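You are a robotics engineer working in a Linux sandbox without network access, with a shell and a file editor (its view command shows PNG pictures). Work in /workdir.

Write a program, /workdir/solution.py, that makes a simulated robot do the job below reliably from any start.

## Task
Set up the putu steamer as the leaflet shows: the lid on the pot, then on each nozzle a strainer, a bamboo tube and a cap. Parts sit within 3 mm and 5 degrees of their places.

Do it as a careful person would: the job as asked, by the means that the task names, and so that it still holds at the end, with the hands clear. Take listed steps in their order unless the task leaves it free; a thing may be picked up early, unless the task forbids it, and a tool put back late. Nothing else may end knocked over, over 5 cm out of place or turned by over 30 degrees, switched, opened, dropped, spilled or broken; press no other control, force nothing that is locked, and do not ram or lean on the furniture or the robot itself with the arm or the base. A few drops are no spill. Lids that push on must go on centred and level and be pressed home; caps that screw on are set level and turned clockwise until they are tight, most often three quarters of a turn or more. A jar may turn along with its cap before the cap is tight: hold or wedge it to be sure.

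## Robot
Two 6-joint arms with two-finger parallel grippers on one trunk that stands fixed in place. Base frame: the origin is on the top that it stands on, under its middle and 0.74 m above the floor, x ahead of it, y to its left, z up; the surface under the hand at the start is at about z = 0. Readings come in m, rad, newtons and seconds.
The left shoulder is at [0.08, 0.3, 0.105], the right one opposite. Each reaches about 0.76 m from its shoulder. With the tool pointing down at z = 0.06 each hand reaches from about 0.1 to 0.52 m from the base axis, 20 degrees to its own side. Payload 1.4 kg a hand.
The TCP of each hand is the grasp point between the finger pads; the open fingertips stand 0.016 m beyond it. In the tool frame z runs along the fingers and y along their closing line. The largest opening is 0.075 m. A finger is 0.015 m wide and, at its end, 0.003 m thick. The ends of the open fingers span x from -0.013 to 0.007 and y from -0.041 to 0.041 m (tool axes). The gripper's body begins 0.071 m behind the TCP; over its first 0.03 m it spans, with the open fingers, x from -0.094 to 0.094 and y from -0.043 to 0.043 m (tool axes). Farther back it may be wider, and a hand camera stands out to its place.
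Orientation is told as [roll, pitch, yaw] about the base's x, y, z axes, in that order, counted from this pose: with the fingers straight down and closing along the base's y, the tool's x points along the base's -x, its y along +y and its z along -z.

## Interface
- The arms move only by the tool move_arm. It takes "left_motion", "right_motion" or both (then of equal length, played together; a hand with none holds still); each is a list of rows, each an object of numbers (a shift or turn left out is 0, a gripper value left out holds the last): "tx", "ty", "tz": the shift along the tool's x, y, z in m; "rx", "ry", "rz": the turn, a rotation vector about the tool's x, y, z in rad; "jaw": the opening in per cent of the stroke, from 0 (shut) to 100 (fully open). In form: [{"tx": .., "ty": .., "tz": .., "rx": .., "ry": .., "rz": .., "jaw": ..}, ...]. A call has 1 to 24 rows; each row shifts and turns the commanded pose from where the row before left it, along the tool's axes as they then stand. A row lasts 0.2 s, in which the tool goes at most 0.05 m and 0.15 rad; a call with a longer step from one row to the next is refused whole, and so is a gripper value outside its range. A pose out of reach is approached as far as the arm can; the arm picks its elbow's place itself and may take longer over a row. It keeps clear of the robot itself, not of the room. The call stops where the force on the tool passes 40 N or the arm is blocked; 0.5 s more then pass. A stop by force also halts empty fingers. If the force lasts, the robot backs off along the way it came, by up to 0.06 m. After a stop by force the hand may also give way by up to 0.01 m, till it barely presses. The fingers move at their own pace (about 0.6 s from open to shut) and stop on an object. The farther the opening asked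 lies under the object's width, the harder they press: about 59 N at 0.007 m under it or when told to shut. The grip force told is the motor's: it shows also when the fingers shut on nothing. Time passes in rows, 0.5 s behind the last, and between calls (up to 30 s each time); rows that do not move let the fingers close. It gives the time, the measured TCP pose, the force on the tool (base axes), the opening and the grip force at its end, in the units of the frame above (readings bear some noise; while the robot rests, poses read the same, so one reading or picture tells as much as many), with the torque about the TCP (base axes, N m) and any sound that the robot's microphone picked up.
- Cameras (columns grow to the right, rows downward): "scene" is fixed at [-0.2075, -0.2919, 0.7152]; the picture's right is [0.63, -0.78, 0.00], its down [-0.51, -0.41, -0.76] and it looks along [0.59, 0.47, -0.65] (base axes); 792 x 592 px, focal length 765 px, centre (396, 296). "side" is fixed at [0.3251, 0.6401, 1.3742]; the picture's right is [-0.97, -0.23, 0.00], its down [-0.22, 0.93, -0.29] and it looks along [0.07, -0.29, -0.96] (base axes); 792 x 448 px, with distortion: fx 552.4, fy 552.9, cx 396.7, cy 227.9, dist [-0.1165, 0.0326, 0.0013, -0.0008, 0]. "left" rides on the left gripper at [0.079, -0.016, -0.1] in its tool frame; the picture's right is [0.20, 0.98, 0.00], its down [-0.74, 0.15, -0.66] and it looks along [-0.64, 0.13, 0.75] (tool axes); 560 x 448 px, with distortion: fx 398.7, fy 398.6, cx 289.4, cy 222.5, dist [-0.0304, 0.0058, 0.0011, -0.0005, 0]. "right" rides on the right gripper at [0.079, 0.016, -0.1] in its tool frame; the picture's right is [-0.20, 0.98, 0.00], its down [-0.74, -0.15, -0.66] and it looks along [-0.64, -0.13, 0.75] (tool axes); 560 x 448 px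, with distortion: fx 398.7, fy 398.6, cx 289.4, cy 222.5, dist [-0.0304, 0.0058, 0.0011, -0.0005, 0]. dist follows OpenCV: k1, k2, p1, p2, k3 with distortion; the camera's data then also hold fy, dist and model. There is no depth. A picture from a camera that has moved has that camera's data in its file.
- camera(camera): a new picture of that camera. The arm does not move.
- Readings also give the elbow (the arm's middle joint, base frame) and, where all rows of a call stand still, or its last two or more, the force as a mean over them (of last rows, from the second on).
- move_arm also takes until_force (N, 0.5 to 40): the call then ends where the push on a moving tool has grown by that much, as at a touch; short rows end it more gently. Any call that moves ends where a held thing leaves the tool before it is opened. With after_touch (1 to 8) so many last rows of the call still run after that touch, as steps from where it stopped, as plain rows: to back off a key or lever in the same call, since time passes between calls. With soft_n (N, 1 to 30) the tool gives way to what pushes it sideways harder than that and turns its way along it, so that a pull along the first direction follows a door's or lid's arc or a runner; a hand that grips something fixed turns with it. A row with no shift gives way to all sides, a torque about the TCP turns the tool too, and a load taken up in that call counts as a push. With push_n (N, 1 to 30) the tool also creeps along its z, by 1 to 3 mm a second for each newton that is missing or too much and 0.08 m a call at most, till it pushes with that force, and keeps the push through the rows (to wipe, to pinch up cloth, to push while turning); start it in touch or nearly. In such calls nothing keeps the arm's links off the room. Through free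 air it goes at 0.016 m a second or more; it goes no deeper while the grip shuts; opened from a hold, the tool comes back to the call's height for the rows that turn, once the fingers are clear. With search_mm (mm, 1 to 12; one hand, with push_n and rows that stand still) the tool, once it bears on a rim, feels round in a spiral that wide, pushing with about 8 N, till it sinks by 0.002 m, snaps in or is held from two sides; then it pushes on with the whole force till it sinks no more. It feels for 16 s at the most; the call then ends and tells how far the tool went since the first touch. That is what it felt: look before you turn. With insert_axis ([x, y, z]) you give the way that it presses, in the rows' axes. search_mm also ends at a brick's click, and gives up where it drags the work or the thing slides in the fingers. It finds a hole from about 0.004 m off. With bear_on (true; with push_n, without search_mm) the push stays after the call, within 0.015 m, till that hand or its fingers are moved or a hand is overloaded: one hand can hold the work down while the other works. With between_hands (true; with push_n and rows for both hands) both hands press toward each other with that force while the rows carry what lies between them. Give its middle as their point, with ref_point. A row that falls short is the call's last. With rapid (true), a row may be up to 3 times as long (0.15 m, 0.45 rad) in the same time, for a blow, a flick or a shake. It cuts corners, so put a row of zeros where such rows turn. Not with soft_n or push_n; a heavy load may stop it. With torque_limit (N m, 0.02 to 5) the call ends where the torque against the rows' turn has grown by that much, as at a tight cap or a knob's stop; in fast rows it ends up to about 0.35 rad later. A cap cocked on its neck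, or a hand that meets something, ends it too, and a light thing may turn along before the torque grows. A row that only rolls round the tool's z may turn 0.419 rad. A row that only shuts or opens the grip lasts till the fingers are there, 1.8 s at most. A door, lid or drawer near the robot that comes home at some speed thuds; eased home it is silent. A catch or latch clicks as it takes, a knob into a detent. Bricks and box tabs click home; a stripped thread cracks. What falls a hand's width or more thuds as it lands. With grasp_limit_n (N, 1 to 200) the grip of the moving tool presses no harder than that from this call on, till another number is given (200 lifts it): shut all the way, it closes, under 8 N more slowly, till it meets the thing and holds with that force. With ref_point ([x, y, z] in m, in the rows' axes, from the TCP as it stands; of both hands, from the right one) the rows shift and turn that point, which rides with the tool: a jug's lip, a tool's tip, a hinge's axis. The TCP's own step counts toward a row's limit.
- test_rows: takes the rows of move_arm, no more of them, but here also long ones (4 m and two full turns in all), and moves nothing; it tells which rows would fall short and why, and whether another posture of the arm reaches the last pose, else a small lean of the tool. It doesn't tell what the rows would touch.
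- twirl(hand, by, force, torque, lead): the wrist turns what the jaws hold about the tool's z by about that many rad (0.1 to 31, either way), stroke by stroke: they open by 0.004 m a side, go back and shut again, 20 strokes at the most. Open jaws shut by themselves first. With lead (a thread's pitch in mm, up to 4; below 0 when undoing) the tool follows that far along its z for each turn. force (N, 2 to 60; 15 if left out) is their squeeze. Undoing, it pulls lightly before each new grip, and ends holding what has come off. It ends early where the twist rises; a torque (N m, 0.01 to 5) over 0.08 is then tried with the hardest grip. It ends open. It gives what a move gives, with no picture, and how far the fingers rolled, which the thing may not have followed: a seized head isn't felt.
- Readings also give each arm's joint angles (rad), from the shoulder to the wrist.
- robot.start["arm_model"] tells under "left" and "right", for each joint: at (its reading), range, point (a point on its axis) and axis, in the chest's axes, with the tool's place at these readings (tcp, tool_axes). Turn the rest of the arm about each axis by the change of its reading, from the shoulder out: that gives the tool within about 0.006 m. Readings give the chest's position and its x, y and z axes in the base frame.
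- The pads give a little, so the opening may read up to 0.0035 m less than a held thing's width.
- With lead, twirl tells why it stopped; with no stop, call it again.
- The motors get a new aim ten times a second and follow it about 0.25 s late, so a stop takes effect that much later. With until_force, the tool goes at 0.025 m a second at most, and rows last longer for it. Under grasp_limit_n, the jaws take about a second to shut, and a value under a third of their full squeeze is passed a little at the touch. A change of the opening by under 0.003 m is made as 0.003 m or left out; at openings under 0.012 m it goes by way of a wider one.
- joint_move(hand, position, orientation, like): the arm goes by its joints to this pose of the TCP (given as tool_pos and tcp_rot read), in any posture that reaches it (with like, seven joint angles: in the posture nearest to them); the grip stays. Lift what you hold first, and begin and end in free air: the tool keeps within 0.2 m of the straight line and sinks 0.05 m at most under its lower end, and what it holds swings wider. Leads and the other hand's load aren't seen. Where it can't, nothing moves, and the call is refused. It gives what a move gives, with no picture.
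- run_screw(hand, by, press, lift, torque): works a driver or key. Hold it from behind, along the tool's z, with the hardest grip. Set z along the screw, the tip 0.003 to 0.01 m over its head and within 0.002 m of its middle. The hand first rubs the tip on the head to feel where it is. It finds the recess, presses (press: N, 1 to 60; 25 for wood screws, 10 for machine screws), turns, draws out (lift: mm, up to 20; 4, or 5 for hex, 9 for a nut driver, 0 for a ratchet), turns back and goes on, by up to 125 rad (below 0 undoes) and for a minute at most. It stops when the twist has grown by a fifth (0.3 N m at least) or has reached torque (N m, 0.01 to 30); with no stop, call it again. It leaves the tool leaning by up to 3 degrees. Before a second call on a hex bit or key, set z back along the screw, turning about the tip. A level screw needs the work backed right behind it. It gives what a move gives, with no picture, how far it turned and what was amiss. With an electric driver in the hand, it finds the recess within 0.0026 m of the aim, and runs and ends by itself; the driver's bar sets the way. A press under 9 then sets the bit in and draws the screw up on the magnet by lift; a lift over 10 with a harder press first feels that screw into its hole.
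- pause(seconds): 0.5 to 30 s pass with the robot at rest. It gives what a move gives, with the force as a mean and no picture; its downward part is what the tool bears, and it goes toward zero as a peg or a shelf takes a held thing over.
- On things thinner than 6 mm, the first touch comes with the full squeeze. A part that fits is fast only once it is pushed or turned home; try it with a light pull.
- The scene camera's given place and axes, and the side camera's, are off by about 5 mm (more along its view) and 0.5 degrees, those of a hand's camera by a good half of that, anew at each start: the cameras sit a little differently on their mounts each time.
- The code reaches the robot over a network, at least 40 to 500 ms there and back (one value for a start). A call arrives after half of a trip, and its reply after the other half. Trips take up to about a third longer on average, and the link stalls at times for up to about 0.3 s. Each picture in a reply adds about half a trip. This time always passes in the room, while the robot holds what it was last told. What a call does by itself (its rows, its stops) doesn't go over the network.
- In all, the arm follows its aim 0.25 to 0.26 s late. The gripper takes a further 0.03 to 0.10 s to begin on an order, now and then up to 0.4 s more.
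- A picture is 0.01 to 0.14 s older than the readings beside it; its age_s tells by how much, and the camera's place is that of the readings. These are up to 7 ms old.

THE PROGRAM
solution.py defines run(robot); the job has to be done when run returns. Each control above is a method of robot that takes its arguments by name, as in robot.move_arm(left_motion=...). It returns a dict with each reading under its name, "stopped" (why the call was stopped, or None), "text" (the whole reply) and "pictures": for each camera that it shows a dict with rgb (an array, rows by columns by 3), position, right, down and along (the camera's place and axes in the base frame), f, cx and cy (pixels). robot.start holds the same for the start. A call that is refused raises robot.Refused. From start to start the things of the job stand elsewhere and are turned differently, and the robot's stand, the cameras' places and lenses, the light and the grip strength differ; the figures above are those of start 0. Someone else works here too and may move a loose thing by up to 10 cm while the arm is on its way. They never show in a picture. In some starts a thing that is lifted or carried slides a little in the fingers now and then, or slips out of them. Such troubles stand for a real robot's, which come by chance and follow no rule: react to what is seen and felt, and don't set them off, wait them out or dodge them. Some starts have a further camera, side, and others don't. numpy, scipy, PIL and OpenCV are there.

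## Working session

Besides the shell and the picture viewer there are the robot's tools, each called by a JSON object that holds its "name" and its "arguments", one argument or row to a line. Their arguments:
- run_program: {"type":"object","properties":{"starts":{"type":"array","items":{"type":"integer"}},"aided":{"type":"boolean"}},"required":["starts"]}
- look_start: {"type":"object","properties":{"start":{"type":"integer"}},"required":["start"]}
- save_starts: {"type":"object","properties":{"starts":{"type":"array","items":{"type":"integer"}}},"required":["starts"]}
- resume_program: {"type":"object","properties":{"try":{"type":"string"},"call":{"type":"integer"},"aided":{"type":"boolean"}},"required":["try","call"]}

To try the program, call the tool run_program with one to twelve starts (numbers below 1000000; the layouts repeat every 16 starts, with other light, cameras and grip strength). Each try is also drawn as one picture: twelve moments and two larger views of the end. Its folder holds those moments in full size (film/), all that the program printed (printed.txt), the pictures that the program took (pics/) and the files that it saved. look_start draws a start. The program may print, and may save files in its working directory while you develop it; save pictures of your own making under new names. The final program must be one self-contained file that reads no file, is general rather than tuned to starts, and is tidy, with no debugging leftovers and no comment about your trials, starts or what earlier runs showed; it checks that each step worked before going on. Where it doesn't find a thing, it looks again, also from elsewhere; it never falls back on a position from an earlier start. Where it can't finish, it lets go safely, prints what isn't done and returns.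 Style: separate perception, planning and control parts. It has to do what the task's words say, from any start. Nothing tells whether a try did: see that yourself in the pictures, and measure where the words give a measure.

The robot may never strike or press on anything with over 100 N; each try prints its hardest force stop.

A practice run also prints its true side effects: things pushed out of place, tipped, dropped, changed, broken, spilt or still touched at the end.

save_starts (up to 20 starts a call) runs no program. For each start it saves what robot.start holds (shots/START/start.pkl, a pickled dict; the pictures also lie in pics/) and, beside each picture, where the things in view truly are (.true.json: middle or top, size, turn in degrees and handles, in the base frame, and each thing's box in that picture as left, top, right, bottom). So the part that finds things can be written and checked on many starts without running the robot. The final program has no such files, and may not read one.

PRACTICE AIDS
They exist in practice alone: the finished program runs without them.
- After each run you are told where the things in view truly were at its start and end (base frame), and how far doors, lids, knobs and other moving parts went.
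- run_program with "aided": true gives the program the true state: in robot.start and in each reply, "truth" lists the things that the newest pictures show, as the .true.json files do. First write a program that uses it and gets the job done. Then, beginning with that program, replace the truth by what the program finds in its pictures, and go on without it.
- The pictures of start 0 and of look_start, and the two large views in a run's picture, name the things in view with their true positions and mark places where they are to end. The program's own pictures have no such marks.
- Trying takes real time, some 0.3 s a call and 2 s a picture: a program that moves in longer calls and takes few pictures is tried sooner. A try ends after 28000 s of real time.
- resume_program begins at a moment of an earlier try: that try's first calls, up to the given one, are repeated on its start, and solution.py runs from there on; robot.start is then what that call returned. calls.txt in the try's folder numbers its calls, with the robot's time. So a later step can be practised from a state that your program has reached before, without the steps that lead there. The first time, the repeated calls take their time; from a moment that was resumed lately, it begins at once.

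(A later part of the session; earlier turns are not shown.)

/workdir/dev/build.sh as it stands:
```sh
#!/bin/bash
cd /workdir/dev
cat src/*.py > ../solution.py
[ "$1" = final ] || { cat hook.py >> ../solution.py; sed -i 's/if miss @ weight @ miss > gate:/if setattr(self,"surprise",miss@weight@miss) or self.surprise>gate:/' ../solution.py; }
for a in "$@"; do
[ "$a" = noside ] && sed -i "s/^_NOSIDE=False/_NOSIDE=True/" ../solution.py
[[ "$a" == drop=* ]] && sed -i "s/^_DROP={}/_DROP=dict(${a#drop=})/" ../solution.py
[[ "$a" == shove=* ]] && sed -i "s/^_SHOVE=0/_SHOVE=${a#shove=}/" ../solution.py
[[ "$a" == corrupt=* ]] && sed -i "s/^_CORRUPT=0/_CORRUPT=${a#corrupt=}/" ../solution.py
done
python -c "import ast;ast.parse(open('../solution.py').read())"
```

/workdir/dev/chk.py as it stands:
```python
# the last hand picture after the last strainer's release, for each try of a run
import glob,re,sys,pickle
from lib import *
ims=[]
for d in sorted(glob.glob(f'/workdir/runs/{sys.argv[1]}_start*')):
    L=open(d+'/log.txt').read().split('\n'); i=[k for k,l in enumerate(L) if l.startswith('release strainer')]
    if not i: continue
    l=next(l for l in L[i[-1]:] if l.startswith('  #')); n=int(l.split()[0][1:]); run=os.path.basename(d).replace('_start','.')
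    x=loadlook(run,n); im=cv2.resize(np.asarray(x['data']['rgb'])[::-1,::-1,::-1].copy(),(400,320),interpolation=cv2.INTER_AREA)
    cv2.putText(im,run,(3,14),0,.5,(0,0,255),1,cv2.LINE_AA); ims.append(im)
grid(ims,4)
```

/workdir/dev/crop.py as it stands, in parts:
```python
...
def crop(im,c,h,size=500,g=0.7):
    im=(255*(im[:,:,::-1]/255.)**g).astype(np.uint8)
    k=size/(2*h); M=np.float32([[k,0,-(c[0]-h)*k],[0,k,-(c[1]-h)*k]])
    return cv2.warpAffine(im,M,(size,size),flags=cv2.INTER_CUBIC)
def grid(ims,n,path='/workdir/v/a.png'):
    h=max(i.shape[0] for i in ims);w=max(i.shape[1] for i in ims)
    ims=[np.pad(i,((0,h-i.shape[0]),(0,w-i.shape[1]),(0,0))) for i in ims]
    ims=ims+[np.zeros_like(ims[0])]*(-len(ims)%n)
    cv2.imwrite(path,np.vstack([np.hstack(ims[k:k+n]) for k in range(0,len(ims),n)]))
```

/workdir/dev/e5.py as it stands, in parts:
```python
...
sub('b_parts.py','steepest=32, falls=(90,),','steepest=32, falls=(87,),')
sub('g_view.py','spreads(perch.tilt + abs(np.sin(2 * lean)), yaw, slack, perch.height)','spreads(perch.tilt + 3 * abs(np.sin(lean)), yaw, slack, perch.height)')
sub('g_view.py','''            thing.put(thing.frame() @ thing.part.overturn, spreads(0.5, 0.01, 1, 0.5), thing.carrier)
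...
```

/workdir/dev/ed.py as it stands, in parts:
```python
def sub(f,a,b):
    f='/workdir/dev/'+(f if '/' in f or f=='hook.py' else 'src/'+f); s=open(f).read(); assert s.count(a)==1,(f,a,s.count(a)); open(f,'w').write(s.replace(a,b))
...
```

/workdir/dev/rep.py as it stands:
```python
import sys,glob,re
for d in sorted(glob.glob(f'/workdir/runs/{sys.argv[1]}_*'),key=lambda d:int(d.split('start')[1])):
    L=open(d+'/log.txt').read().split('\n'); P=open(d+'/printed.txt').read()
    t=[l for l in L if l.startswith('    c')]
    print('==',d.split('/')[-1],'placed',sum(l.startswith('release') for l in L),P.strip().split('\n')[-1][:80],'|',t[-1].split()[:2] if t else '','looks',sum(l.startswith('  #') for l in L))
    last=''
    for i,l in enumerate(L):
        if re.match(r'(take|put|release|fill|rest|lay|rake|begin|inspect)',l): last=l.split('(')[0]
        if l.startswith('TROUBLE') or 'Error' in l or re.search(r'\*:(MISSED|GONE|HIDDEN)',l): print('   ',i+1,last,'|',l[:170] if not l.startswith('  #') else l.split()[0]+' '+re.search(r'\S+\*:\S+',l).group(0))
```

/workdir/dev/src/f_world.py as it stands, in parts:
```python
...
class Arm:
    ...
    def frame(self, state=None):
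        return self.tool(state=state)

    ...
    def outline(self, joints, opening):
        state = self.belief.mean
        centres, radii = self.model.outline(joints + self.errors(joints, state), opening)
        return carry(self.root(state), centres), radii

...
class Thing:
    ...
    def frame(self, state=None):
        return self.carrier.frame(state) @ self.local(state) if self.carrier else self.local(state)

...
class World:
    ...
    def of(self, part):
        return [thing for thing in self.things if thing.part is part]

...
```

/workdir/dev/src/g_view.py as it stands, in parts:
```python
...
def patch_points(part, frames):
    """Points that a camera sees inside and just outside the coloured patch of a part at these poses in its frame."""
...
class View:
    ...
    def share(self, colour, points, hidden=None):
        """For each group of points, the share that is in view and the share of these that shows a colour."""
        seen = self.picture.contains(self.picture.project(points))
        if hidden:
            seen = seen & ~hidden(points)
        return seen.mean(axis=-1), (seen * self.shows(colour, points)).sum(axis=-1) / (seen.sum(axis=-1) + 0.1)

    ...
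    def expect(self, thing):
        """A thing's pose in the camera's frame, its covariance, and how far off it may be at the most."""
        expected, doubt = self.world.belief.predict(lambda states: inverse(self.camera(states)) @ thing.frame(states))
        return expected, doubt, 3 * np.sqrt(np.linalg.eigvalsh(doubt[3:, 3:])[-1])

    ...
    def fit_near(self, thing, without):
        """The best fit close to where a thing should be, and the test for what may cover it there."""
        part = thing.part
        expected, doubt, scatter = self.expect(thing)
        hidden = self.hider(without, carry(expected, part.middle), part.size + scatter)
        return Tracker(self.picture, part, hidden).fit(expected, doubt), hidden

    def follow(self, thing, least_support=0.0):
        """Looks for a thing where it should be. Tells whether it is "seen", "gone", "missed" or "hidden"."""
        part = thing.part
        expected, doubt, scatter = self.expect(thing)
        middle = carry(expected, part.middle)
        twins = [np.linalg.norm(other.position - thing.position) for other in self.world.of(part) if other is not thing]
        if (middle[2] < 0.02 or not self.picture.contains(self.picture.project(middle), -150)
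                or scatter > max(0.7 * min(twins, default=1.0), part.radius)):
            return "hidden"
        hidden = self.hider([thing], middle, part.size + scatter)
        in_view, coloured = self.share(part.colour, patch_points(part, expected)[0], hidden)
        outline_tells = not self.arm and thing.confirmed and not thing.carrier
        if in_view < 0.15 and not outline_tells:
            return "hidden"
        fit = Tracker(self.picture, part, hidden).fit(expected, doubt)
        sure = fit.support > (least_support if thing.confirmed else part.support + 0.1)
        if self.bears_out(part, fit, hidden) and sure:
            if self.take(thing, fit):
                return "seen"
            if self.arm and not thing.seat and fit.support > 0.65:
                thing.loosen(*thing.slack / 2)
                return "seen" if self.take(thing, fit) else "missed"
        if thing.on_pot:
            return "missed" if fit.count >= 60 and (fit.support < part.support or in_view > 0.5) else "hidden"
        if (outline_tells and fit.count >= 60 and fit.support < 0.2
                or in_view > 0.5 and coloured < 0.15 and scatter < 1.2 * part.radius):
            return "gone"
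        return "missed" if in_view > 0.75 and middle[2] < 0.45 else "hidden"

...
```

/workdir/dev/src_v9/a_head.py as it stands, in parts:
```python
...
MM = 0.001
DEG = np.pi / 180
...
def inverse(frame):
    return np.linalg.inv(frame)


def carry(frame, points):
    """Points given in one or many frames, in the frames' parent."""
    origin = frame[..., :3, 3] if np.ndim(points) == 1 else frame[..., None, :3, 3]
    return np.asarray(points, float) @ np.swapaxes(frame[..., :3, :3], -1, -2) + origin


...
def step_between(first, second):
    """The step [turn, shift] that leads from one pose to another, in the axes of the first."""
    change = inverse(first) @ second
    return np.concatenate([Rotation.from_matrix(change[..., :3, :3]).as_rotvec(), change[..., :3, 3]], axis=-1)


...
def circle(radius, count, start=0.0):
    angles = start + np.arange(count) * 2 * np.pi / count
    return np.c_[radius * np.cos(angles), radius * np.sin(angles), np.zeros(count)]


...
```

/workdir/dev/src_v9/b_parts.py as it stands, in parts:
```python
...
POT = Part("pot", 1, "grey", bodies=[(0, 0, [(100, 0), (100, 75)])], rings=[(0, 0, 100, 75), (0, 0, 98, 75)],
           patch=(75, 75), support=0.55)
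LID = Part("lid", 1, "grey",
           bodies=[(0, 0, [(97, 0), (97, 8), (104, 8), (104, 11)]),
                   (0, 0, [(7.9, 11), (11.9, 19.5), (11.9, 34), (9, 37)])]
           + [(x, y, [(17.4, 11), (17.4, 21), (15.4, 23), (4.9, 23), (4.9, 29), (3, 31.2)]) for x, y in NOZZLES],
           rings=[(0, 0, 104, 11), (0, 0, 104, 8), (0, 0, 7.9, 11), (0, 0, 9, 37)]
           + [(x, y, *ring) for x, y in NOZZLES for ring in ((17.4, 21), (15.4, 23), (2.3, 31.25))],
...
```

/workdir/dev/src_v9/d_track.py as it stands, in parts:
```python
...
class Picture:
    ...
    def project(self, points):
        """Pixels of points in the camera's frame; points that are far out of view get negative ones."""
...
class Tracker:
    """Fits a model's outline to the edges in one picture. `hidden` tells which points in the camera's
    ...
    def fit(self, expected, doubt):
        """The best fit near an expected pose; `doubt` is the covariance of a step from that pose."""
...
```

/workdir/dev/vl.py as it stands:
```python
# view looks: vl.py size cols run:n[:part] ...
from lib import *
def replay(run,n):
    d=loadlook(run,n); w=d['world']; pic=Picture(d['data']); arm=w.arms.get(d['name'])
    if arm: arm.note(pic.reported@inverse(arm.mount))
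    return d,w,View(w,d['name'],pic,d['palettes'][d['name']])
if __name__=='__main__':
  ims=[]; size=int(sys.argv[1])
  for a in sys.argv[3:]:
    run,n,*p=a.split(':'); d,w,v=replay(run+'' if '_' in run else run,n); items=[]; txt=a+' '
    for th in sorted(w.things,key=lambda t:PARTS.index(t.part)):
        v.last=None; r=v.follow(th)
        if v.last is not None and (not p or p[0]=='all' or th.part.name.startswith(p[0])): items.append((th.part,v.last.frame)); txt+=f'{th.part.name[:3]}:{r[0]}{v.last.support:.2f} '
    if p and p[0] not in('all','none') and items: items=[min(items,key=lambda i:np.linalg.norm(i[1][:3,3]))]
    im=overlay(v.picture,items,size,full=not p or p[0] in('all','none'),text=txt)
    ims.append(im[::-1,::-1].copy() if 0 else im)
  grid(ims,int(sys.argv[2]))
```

```bash
cd /workdir/dev; python rep.py 025 2>&1 | head -60; python chk.py 025; grep -n -B12 -A45 "TROUBLE the pot isn't" ../runs/025_start134/log.txt | cut -c1-170 | head -90
```

```text
== 025_start128 placed 10 The steamer is set up. | ['c292', '479s'] looks 120
== 025_start130 placed 10 The steamer is set up. | ['c290', '507s'] looks 118
== 025_start131 placed 10 The steamer is set up. | ['c365', '684s'] looks 145
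    426 take cap[0.143 0.180 -0.000]  | TROUBLE the cap isn't where it was
== 025_start132 placed 10 The steamer is set up. | ['c299', '562s'] looks 120
== 025_start133 placed 10 The steamer is set up. | ['c338', '633s'] looks 132
    79 take strainer[0.432 0.452 -0.000]  | TROUBLE the strainer isn't where it was
== 025_start134 placed 10 The steamer is set up. | ['c357', '632s'] looks 154
    65 put lid[0.676 0.400 0.022] seatNone  | TROUBLE the pot isn't where it was
    70 put lid[0.676 0.400 0.022] seatNone  | TROUBLE a pose is out of the left arm's reach
    95 take lid[0.677 0.403 0.000]  | TROUBLE the lid isn't where it was
== 025_start135 placed 10 The steamer is set up. | ['c276', '581s'] looks 115
== 025_start136 placed 10 The steamer is set up. | ['c303', '524s'] looks 122
== 025_start137 placed 10 The steamer is set up. | ['c315', '539s'] looks 124
== 025_start139 placed 10 The steamer is set up. | ['c280', '566s'] looks 116
== 025_start140 placed 10 The steamer is set up. | ['c310', '638s'] looks 119
== 025_start161 placed 10 The steamer is set up. | ['c491', '925s'] looks 199
    106 take lid[0.717 -0.047 -0.000]  | TROUBLE the planned grip on the lid doesn't fit any more
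    498 take cap[0.200 0.041 -0.000]  | TROUBLE the cap isn't where it was
53-  #24 side c43 0.3s tub:0.69 tub:0.73 tub:0.77 cap:0.71 cap:0.79 cap:0.79 str:0.82 str:0.87 str:0.78
54-      miss [1.1 -0.3 29.4] lean 0.3
55-    c44 88s l m5 at[334.9 325.0 110.4] t40 err[-0.6 -0.6 1.4] F[1 0 -4] gap23.4 
56-    c45 89s l m4 at[335.1 325.6 108.2] t40 err[-0.3 -0.0 -0.7] F[0 1 -4] gap23.4 
57-  #25 left c46 0.9s lid*:0.70
58-  #26 scene c47 0.3s lid*:0.74 cap:0.67 cap:0.60 cap:0.69 str:0.93 str:0.94 str:0.94
59-  #27 side c48 0.3s tub:0.72 tub:0.74 tub:0.77 cap:0.74 cap:0.79 cap:0.79 str:0.78 str:0.91 str:0.78
60-      miss [-1.4 -0.2 11.9] lean 0.3
61-    c49 94s l m8 at[337.0 326.0 97.2] t41 err[1.6 0.3 4.2] F[-0 -1 -2] gap23.4 
62-  #28 left c50 0.9s lid*:0.71
63-  #29 scene c51 1.2s lid*:0.78 pot:GONE0.11 cap:0.64 cap:0.64 cap:0.67 str:0.93 str:0.93 str:0.94 DEL:pot[0.34 0.33 -0.00]
64-  #30 side c52 1.0s tub:0.67 tub:0.73 tub:0.78 cap:0.74 cap:0.77 cap:0.78 str:0.78 str:0.87 str:0.78
65:TROUBLE the pot isn't where it was
66-recover (cpu 21)
67-    c53 100s l m10 at[337.2 326.4 123.6] t40 err[0.4 -0.1 -4.2] F[0 -0 -4] gap23.4 
68-  #31 left c54 0.3s lid*:0.69
69-set_down lid[0.344 0.328 0.093] (cpu 21)
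70-TROUBLE a pose is out of the left arm's reach
71-  #32 scene c55 0.6s lid*:0.69 cap:0.69 cap:0.68 str:0.93 str:0.92 str:0.94
72-  #33 side c56 0.9s tub:0.70 tub:0.73 tub:0.76 cap:0.74 cap:0.79 cap:0.76 str:0.82 str:0.87 str:0.78
73-lay lid[0.344 0.328 0.093] spot[0.68 0.40 -0.00]L0 (cpu 23)
74-    c57 106s l m18 at[536.2 371.9 170.0] t45 err[-1.4 -1.4 1.6] F[-1 -0 -5] gap23.4 
75-    c58 110s l m18 at[668.1 401.5 50.2] t41 err[-1.1 2.1 4.8] F[1 0 -4] gap23.4 
76-  #34 left c59 0.7s lid*:0.70
77-    c60 113s l m5 at[669.0 400.7 40.4] t41 err[-0.3 1.6 4.8] F[0 0 -4] gap23.4 
78-    c61 114s l m4 at[667.9 399.9 36.0] t40 err[-1.1 0.8 -0.1] F[-2 -0 -6] gap23.4 
79-    c62 116s l m6 at[668.7 399.9 31.3] t41 err[-0.6 0.8 2.4] F[2 1 -3] gap23.4 
80-    c63 119s l m10 at[669.9 400.2 30.7] t41 err[0.5 0.2 -2.2] F[-1 -0 0] gap23.4 
81-    c64 120s l m1 at[669.9 400.6 30.8] t41 err[0.5 0.6 -2.1] F[0 0 -0] gap36.5 
82-    c65 122s l m8 at[655.1 398.0 61.9] t40 err[0.5 0.7 -11.0] F[-0 -0 -1] gap36.5 
83-  #35 left c66 1.3s NEW:lid[0.68 0.40 -0.00]
84-  #36 scene c67 1.0s lid:0.80 cap:0.61 cap:0.70 str:0.95 str:0.91 str:0.94 NEW:pot[0.34 0.33 0.00]
85-  #37 side c68 0.7s tub:0.63 tub:0.76 tub:0.76 cap:0.62 cap:0.84 cap:0.63 str:0.78 str:0.75 str:0.69
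86-    c69 131s l m18 at[337.4 296.7 164.8] t7 err[1.9 1.1 0.1] F[0 0 -1] gap75.0 
87-  #38 left c70 0.8s lid:0.73 pot:0.85 cap:0.73
88-fill lid (cpu 29)
89-  #39 scene c71 0.4s lid:0.80 pot:0.70 tub:0.80 tub:0.83 cap:0.64 cap:0.69 cap:0.69 str:0.93 str:0.91 str:0.94
90-  #40 side c72 0.4s lid:0.77 pot:0.91 tub:0.65 tub:0.73 tub:0.75 cap:0.64 cap:0.80 cap:0.80 str:0.82 str:0.91 str:0.74
91-take lid[0.677 0.403 0.000] (cpu 30)
92-    c73 134s l m1 at[337.7 296.9 164.3] t7 err[1.7 1.0 -0.0] F[0 -0 1] gap48.0 
93-    c74 139s l m17 at[655.4 396.1 77.1] t40 err[0.0 -0.9 2.7] F[-3 -1 -1] gap48.0 
94-  #41 left c75 1.8s lid:MISSED0.11 lid:MISSED0.20 NEW:lid[0.74 0.34 -0.00] DEL:lid[0.68 0.40 0.00]
95-TROUBLE the lid isn't where it was
96-recover (cpu 32)
97-    c76 143s l m11 at[636.7 392.4 124.7] t40 err[0.9 0.6 -6.8] F[0 -0 0] gap48.0 
98-  #42 left c77 0.2s lid:0.65
99-  #43 scene c78 0.4s lid:0.76 pot:0.74 tub:0.69 tub:0.83 cap:0.63 cap:0.68 str:0.93 str:0.91 str:0.94
100-  #44 side c79 0.4s lid:0.78 tub:0.66 tub:0.77 tub:0.77 cap:0.63 cap:0.87 cap:0.67 str:0.82 str:0.75 str:0.65
101-fill lid (cpu 33)
102-  #45 scene c80 0.4s lid:0.75 pot:0.75 tub:0.75 tub:0.83 cap:0.64 cap:0.71 str:0.91 str:0.91 str:0.94
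103-  #46 side c81 0.3s lid:0.78 tub:0.61 tub:0.74 tub:0.78 cap:0.64 cap:0.84 cap:0.71 str:0.82 str:0.75 str:0.69
104-take lid[0.743 0.337 -0.000] (cpu 34)
105-    c82 148s l m8 at[711.1 340.5 75.6] t55 err[0.2 4.2 3.5] F[-10 -1 -1] gap48.0 
106-  #47 left c83 0.4s lid:0.77
107-    c84 150s l m5 at[711.3 338.9 74.5] t55 err[0.7 3.1 2.9] F[-1 -1 -0] gap48.0 
108-    c85 152s l m4 at[711.0 337.5 74.2] t55 err[0.5 1.8 2.6] F[-1 -0 -0] gap48.0 
109-    c86 155s l m9 at[732.4 336.6 34.2] t55 err[0.0 0.5 1.9] F[-2 -1 -0] gap48.0 
110-  #48 left c87 0.4s lid:0.68
```

View /workdir/v/a.png

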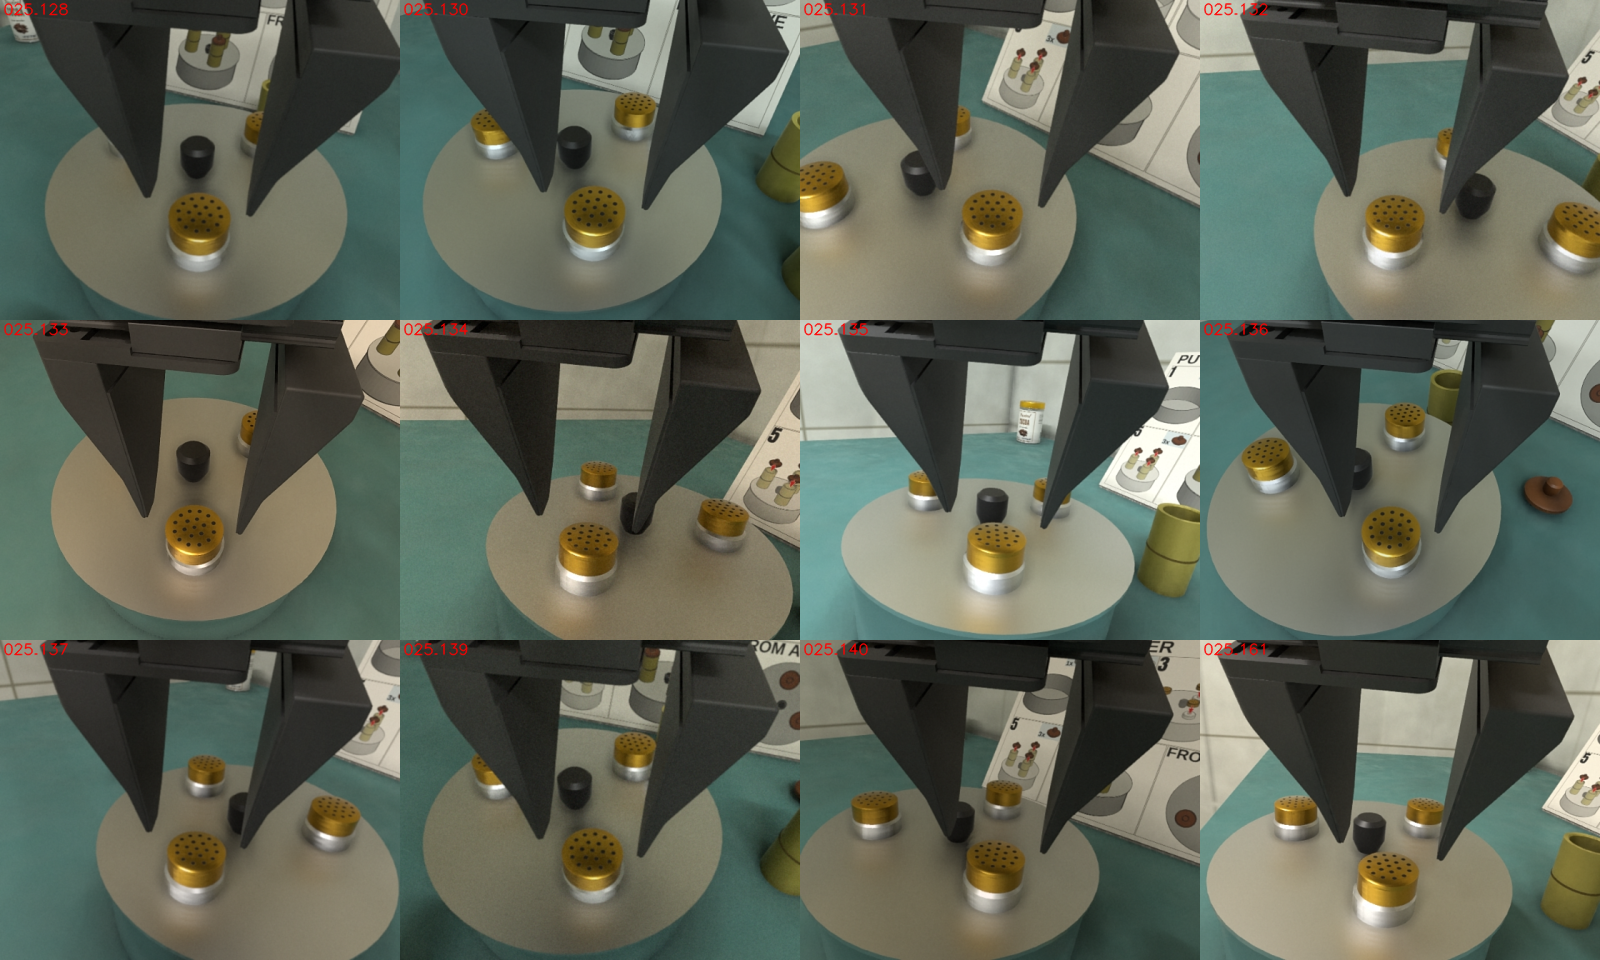

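```bash
cd /workdir/dev; cat > t24.py <<'E'
from vl import *
ims=[]
for a in sys.argv[1:]:
    run,n=a.split(':'); d,w,v=replay(run,n); th=w.of(POT)[0]; lid=w.of(LID)[0]; v.follow(lid)
    e,doubt,sc=v.expect(th); fit,hidden=v.fit_near(th,[th]); s=step_between(e,fit.frame)
    print(a,fit.support,fit.count,'step',s[:3]/DEG,s[3:]/MM,'lid',(inverse(th.frame())@lid.frame())[:3,3]/MM, v.share('grey',patch_points(POT,e)[0],hidden))
    U,_,_=Tracker(v.picture,POT,hidden).outline(e,3); c=v.picture.project(carry(e,POT.middle)); h=130; size=520
    im=crop(v.picture.rgb,c,h,size)
    for u in (U-c+h)*size/(2*h): cv2.circle(im,tuple(int(round(x*16)) for x in u),18,(0,0,255),-1,cv2.LINE_AA,4)
    ims.append(im)
grid(ims,3)
E
python t24.py 025.134:23 025.134:26 025.134:29; grep -h -o -E "pot:(GONE|MISSED)[0-9.x]*" ../runs/02[3-5]*/log.txt | sort | uniq -c
```

```text
025.134:23 0.5608610245648608 150 step [0.5972 0.5356 0.0037] [-0.3804 -0.2589 -0.6713] lid [ 1.0459 -0.4063 96.3961] (np.float64(0.0), np.float64(0.0))
025.134:26 0.5762079685891205 78 step [ 0.6267  0.6404 -0.0005] [ 0.2604 -0.8776  0.117 ] lid [-1.4054 -0.2869 78.8402] (np.float64(0.0), np.float64(0.0))
025.134:29 0.10701444384157412 147 step [ 3.4257 -3.463  -0.0904] [-1.3508 -0.752   1.666 ] lid [ 0.5224  0.5299 68.1345] (np.float64(0.0), np.float64(0.0))
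      1 pot:GONE0.11
      1 pot:MISSED0.73x105
```

View /workdir/v/a.png

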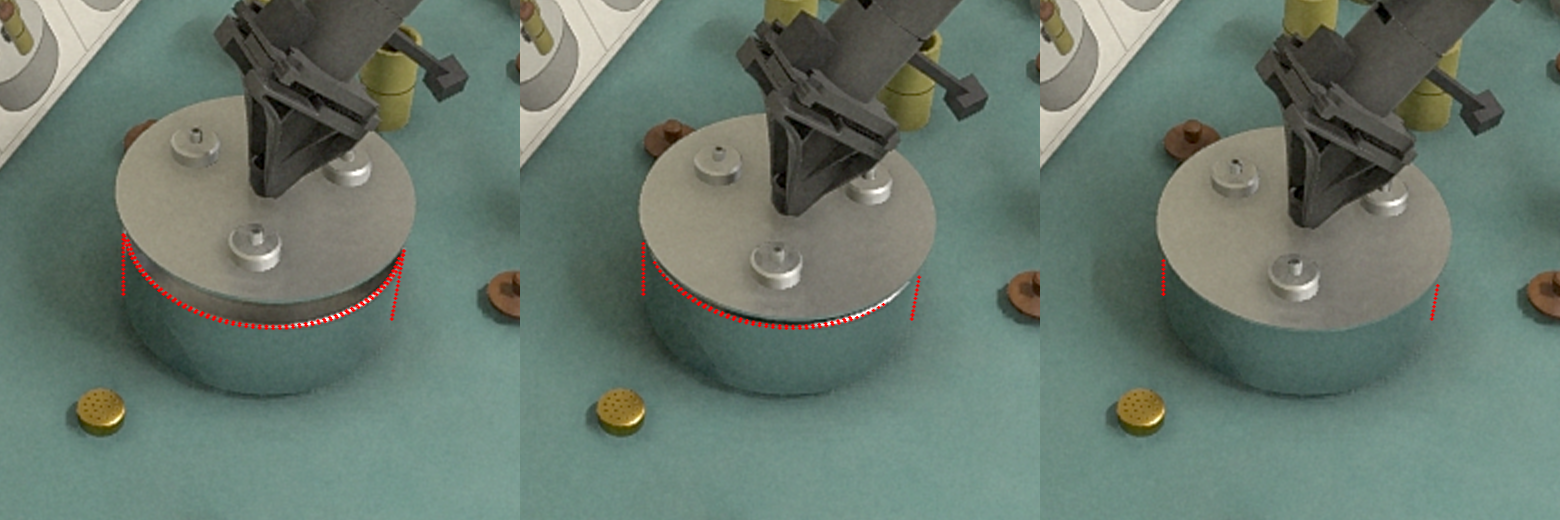

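```bash
cd /workdir/dev; python - <<'E'
from ed import *
sub('g_view.py','''        fit = Tracker(self.picture, part, hidden).fit(expected, doubt)
        sure =''','''        tracker = Tracker(self.picture, part, hidden)
        fit = tracker.fit(expected, doubt)
        sure =''')
sub('g_view.py','''        if thing.on_pot:
            return "missed" if fit.count >= 60 and (fit.support < part.support or in_view > 0.5) else "hidden"
        if (outline_tells and fit.count >= 60 and fit.support < 0.2
''','''        exposed = min(fit.count, len(tracker.outline(expected, 3)[0])) >= 60
        if thing.on_pot:
            return "missed" if exposed and (fit.support < part.support or in_view > 0.5) else "hidden"
        if (outline_tells and exposed and fit.support < 0.2
''')
E
sed -n '/def follow/,/def allow/p' src/g_view.py; python t21.py 025.134 28 30 pot; grep -n -B3 -A3 "pot:MISSED0.73" ../runs/02[3-5]*/log.txt | cut -c1-220;  grep -n -B8 -A28 "TROUBLE the cap isn't" ../runs/025_start131/log.txt | cut -c1-170
```

```text
    def follow(self, thing, least_support=0.0):
        """Looks for a thing where it should be. Tells whether it is "seen", "gone", "missed" or "hidden"."""
        part = thing.part
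        expected, doubt, scatter = self.expect(thing)
        middle = carry(expected, part.middle)
        twins = [np.linalg.norm(other.position - thing.position) for other in self.world.of(part) if other is not thing]
        if (middle[2] < 0.02 or not self.picture.contains(self.picture.project(middle), -150)
                or scatter > max(0.7 * min(twins, default=1.0), part.radius)):
            return "hidden"
        hidden = self.hider([thing], middle, part.size + scatter)
        in_view, coloured = self.share(part.colour, patch_points(part, expected)[0], hidden)
        outline_tells = not self.arm and thing.confirmed and not thing.carrier
        if in_view < 0.15 and not outline_tells:
            return "hidden"
        tracker = Tracker(self.picture, part, hidden)
        fit = tracker.fit(expected, doubt)
        sure = fit.support > (least_support if thing.confirmed else part.support + 0.1)
        if self.bears_out(part, fit, hidden) and sure:
            if self.take(thing, fit):
                return "seen"
            if self.arm and not thing.seat and fit.support > 0.65:
                thing.loosen(*thing.slack / 2)
                return "seen" if self.take(thing, fit) else "missed"
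        exposed = min(fit.count, len(tracker.outline(expected, 3)[0])) >= 60
        if thing.on_pot:
            return "missed" if exposed and (fit.support < part.support or in_view > 0.5) else "hidden"
        if (outline_tells and exposed and fit.support < 0.2
                or in_view > 0.5 and coloured < 0.15 and scatter < 1.2 * part.radius):
            return "gone"
        return "missed" if in_view > 0.75 and middle[2] < 0.45 else "hidden"

    def allow_for_slide(self, thing):
28 left hidden [ 0.344  0.327 -0.001] L0 cTrue [] 0.9s
29 scene hidden [ 0.344  0.327 -0.001] L0 cTrue [0.11] 0.5s
30 side hidden [ 0.344  0.327 -0.001] L0 cTrue [0.0] 0.5s
../runs/023_start113/log.txt-8-rest (cpu 8)
../runs/023_start113/log.txt-9-    c3 12s l j0 at[325.0 304.1 164.0] t-1 err F[-1 -1 1] gap75.0 
../runs/023_start113/log.txt-10-    c4 15s l m10 at[218.8 307.6 238.2] t29 err[-0.2 -0.5 -0.2] F[0 -0 -0] gap75.0 
../runs/023_start113/log.txt:11:  #6 left c5 2.3s lid:HIDDEN0.45 pot:MISSED0.73x105 pot:0.74x34 NEW:lid[0.77 0.03 -0.00] NEW:str[0.76 0.27 -0.00] DEL:lid[0.72 -0.05 0.00]
../runs/023_start113/log.txt-12-    c6 21s r m8 at[314.4 -238.5 150.3] t-4 err[1.6 0.4 -1.6] F[1 0 2] gap75.0 
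../runs/023_start113/log.txt-13-  #7 right c7 0.2s
../runs/023_start113/log.txt-14-rest (cpu 10)
418-  #128 side c326 0.3s lid:0.98 cap:0.90 cap:0.75
419-take cap[0.143 0.180 -0.000] (cpu 94)
420-    c327 610s l m20 at[298.6 232.3 154.4] t16 err[1.5 0.5 0.1] F[2 0 -1] gap39.8 
421-    c328 615s l m20 at[151.8 188.1 67.1] t25 err[0.1 -0.6 0.4] F[0 -0 0] gap39.8 
422-  #129 left c329 0.2s cap:0.83
423-    c330 617s l m4 at[151.8 187.6 66.7] t25 err[0.3 -1.2 -0.4] F[0 1 1] gap39.8 
424-    c331 620s l m7 at[145.5 183.4 39.1] t25 err[-1.0 -0.2 0.4] F[1 1 0] gap39.8 
425-  #130 left c332 0.5s cap:GONE0.02 NEW:cap[0.21 0.21 0.00] DEL:cap[0.14 0.18 -0.00]
426:TROUBLE the cap isn't where it was
427-recover (cpu 95)
428-    c333 624s l m10 at[153.9 191.7 91.3] t25 err[0.7 -1.2 -1.6] F[0 0 -0] gap39.8 
429-  #131 left c334 0.1s
430-  #132 scene c335 0.4s lid:0.98 tub:0.89 tub:0.89 tub:0.85 cap:0.86 cap:0.75 cap:0.78
431-  #133 side c336 0.2s lid:0.90 tub:0.52 cap:0.80 cap:0.78 cap:0.80
432-fill cap (cpu 95)
433-  #134 scene c337 0.2s lid:1.00 tub:0.90 tub:0.84 tub:0.85 cap:0.87 cap:0.73 cap:0.80
434-  #135 side c338 0.3s lid:0.91 tub:0.55 cap:0.80 cap:0.81 cap:0.74
435-take cap[0.206 0.207 -0.000] (cpu 97)
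436-    c339 634s l m22 at[213.5 166.9 174.6] t32 err[-1.5 0.5 -2.6] F[0 0 -1] gap39.8 
437-    c340 639s l m22 at[195.0 199.2 67.1] t25 err[-0.1 -2.5 -0.3] F[1 -0 0] gap39.8 
438-  #136 left c341 0.2s lid:0.80 tub:0.82 cap:0.80
439-    c342 641s l m4 at[194.8 199.1 66.8] t25 err[-0.2 -2.5 -0.6] F[0 -1 -0] gap39.8 
440-    c343 644s l m7 at[200.0 202.8 40.0] t25 err[-1.5 -1.6 1.0] F[0 -1 0] gap39.8 
441-  #137 left c344 0.3s lid:HIDDEN0.82 cap:0.82
442-    c345 646s l m4 at[201.1 203.3 37.6] t25 err[-0.4 -1.2 1.6] F[-1 -0 -0] gap39.8 
443-    c346 648s l m4 at[202.1 204.2 36.2] t25 err[0.6 -0.3 0.2] F[-1 -0 0] gap39.8 
444-    c347 650s l m1 at[201.5 204.4 35.2] t25 err[0.0 -0.2 -0.8] F[-0 0 -0] gap14.6 
445-    c348 652s l m7 at[199.8 204.7 57.1] t25 err[-1.8 0.3 -3.2] F[1 1 -0] gap14.6 
446-  #138 left c349 0.5s lid:HIDDEN0.76 cap*:0.82
447-put cap[0.205 0.207 0.022] seat2 (cpu 99)
448-    c350 658s l m16 at[320.7 196.3 189.8] t27 err[-1.8 -0.3 -1.0] F[-0 1 -2] gap14.6 
449-    c351 662s l m16 at[400.0 237.6 207.6] t25 err[-1.7 -1.7 -0.2] F[-1 -0 -0] gap14.6 
450-  #139 left c352 0.5s lid:HIDDEN0.73 tub:HIDDEN0.87 tub:0.87 tub:0.79 cap:0.93 cap:0.91 cap*:0.76
451-      miss [-1.9 -1.9 22.8] lean 0.5
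452-    c353 665s l m5 at[400.8 239.0 195.3] t25 err[-0.5 -0.7 -1.4] F[1 -0 0] gap14.6 
453-    c354 666s l m4 at[401.2 239.0 195.6] t25 err[-0.1 -0.7 -1.0] F[1 0 0] gap14.6 
454-    c355 668s l m4 at[401.2 237.9 196.1] t25 err[-0.1 -1.8 -0.5] F[-1 0 0] gap14.6 
```

```bash
cd /workdir/dev; ./build.sh; cp -r src src_v10
```

```text
(no output)
```

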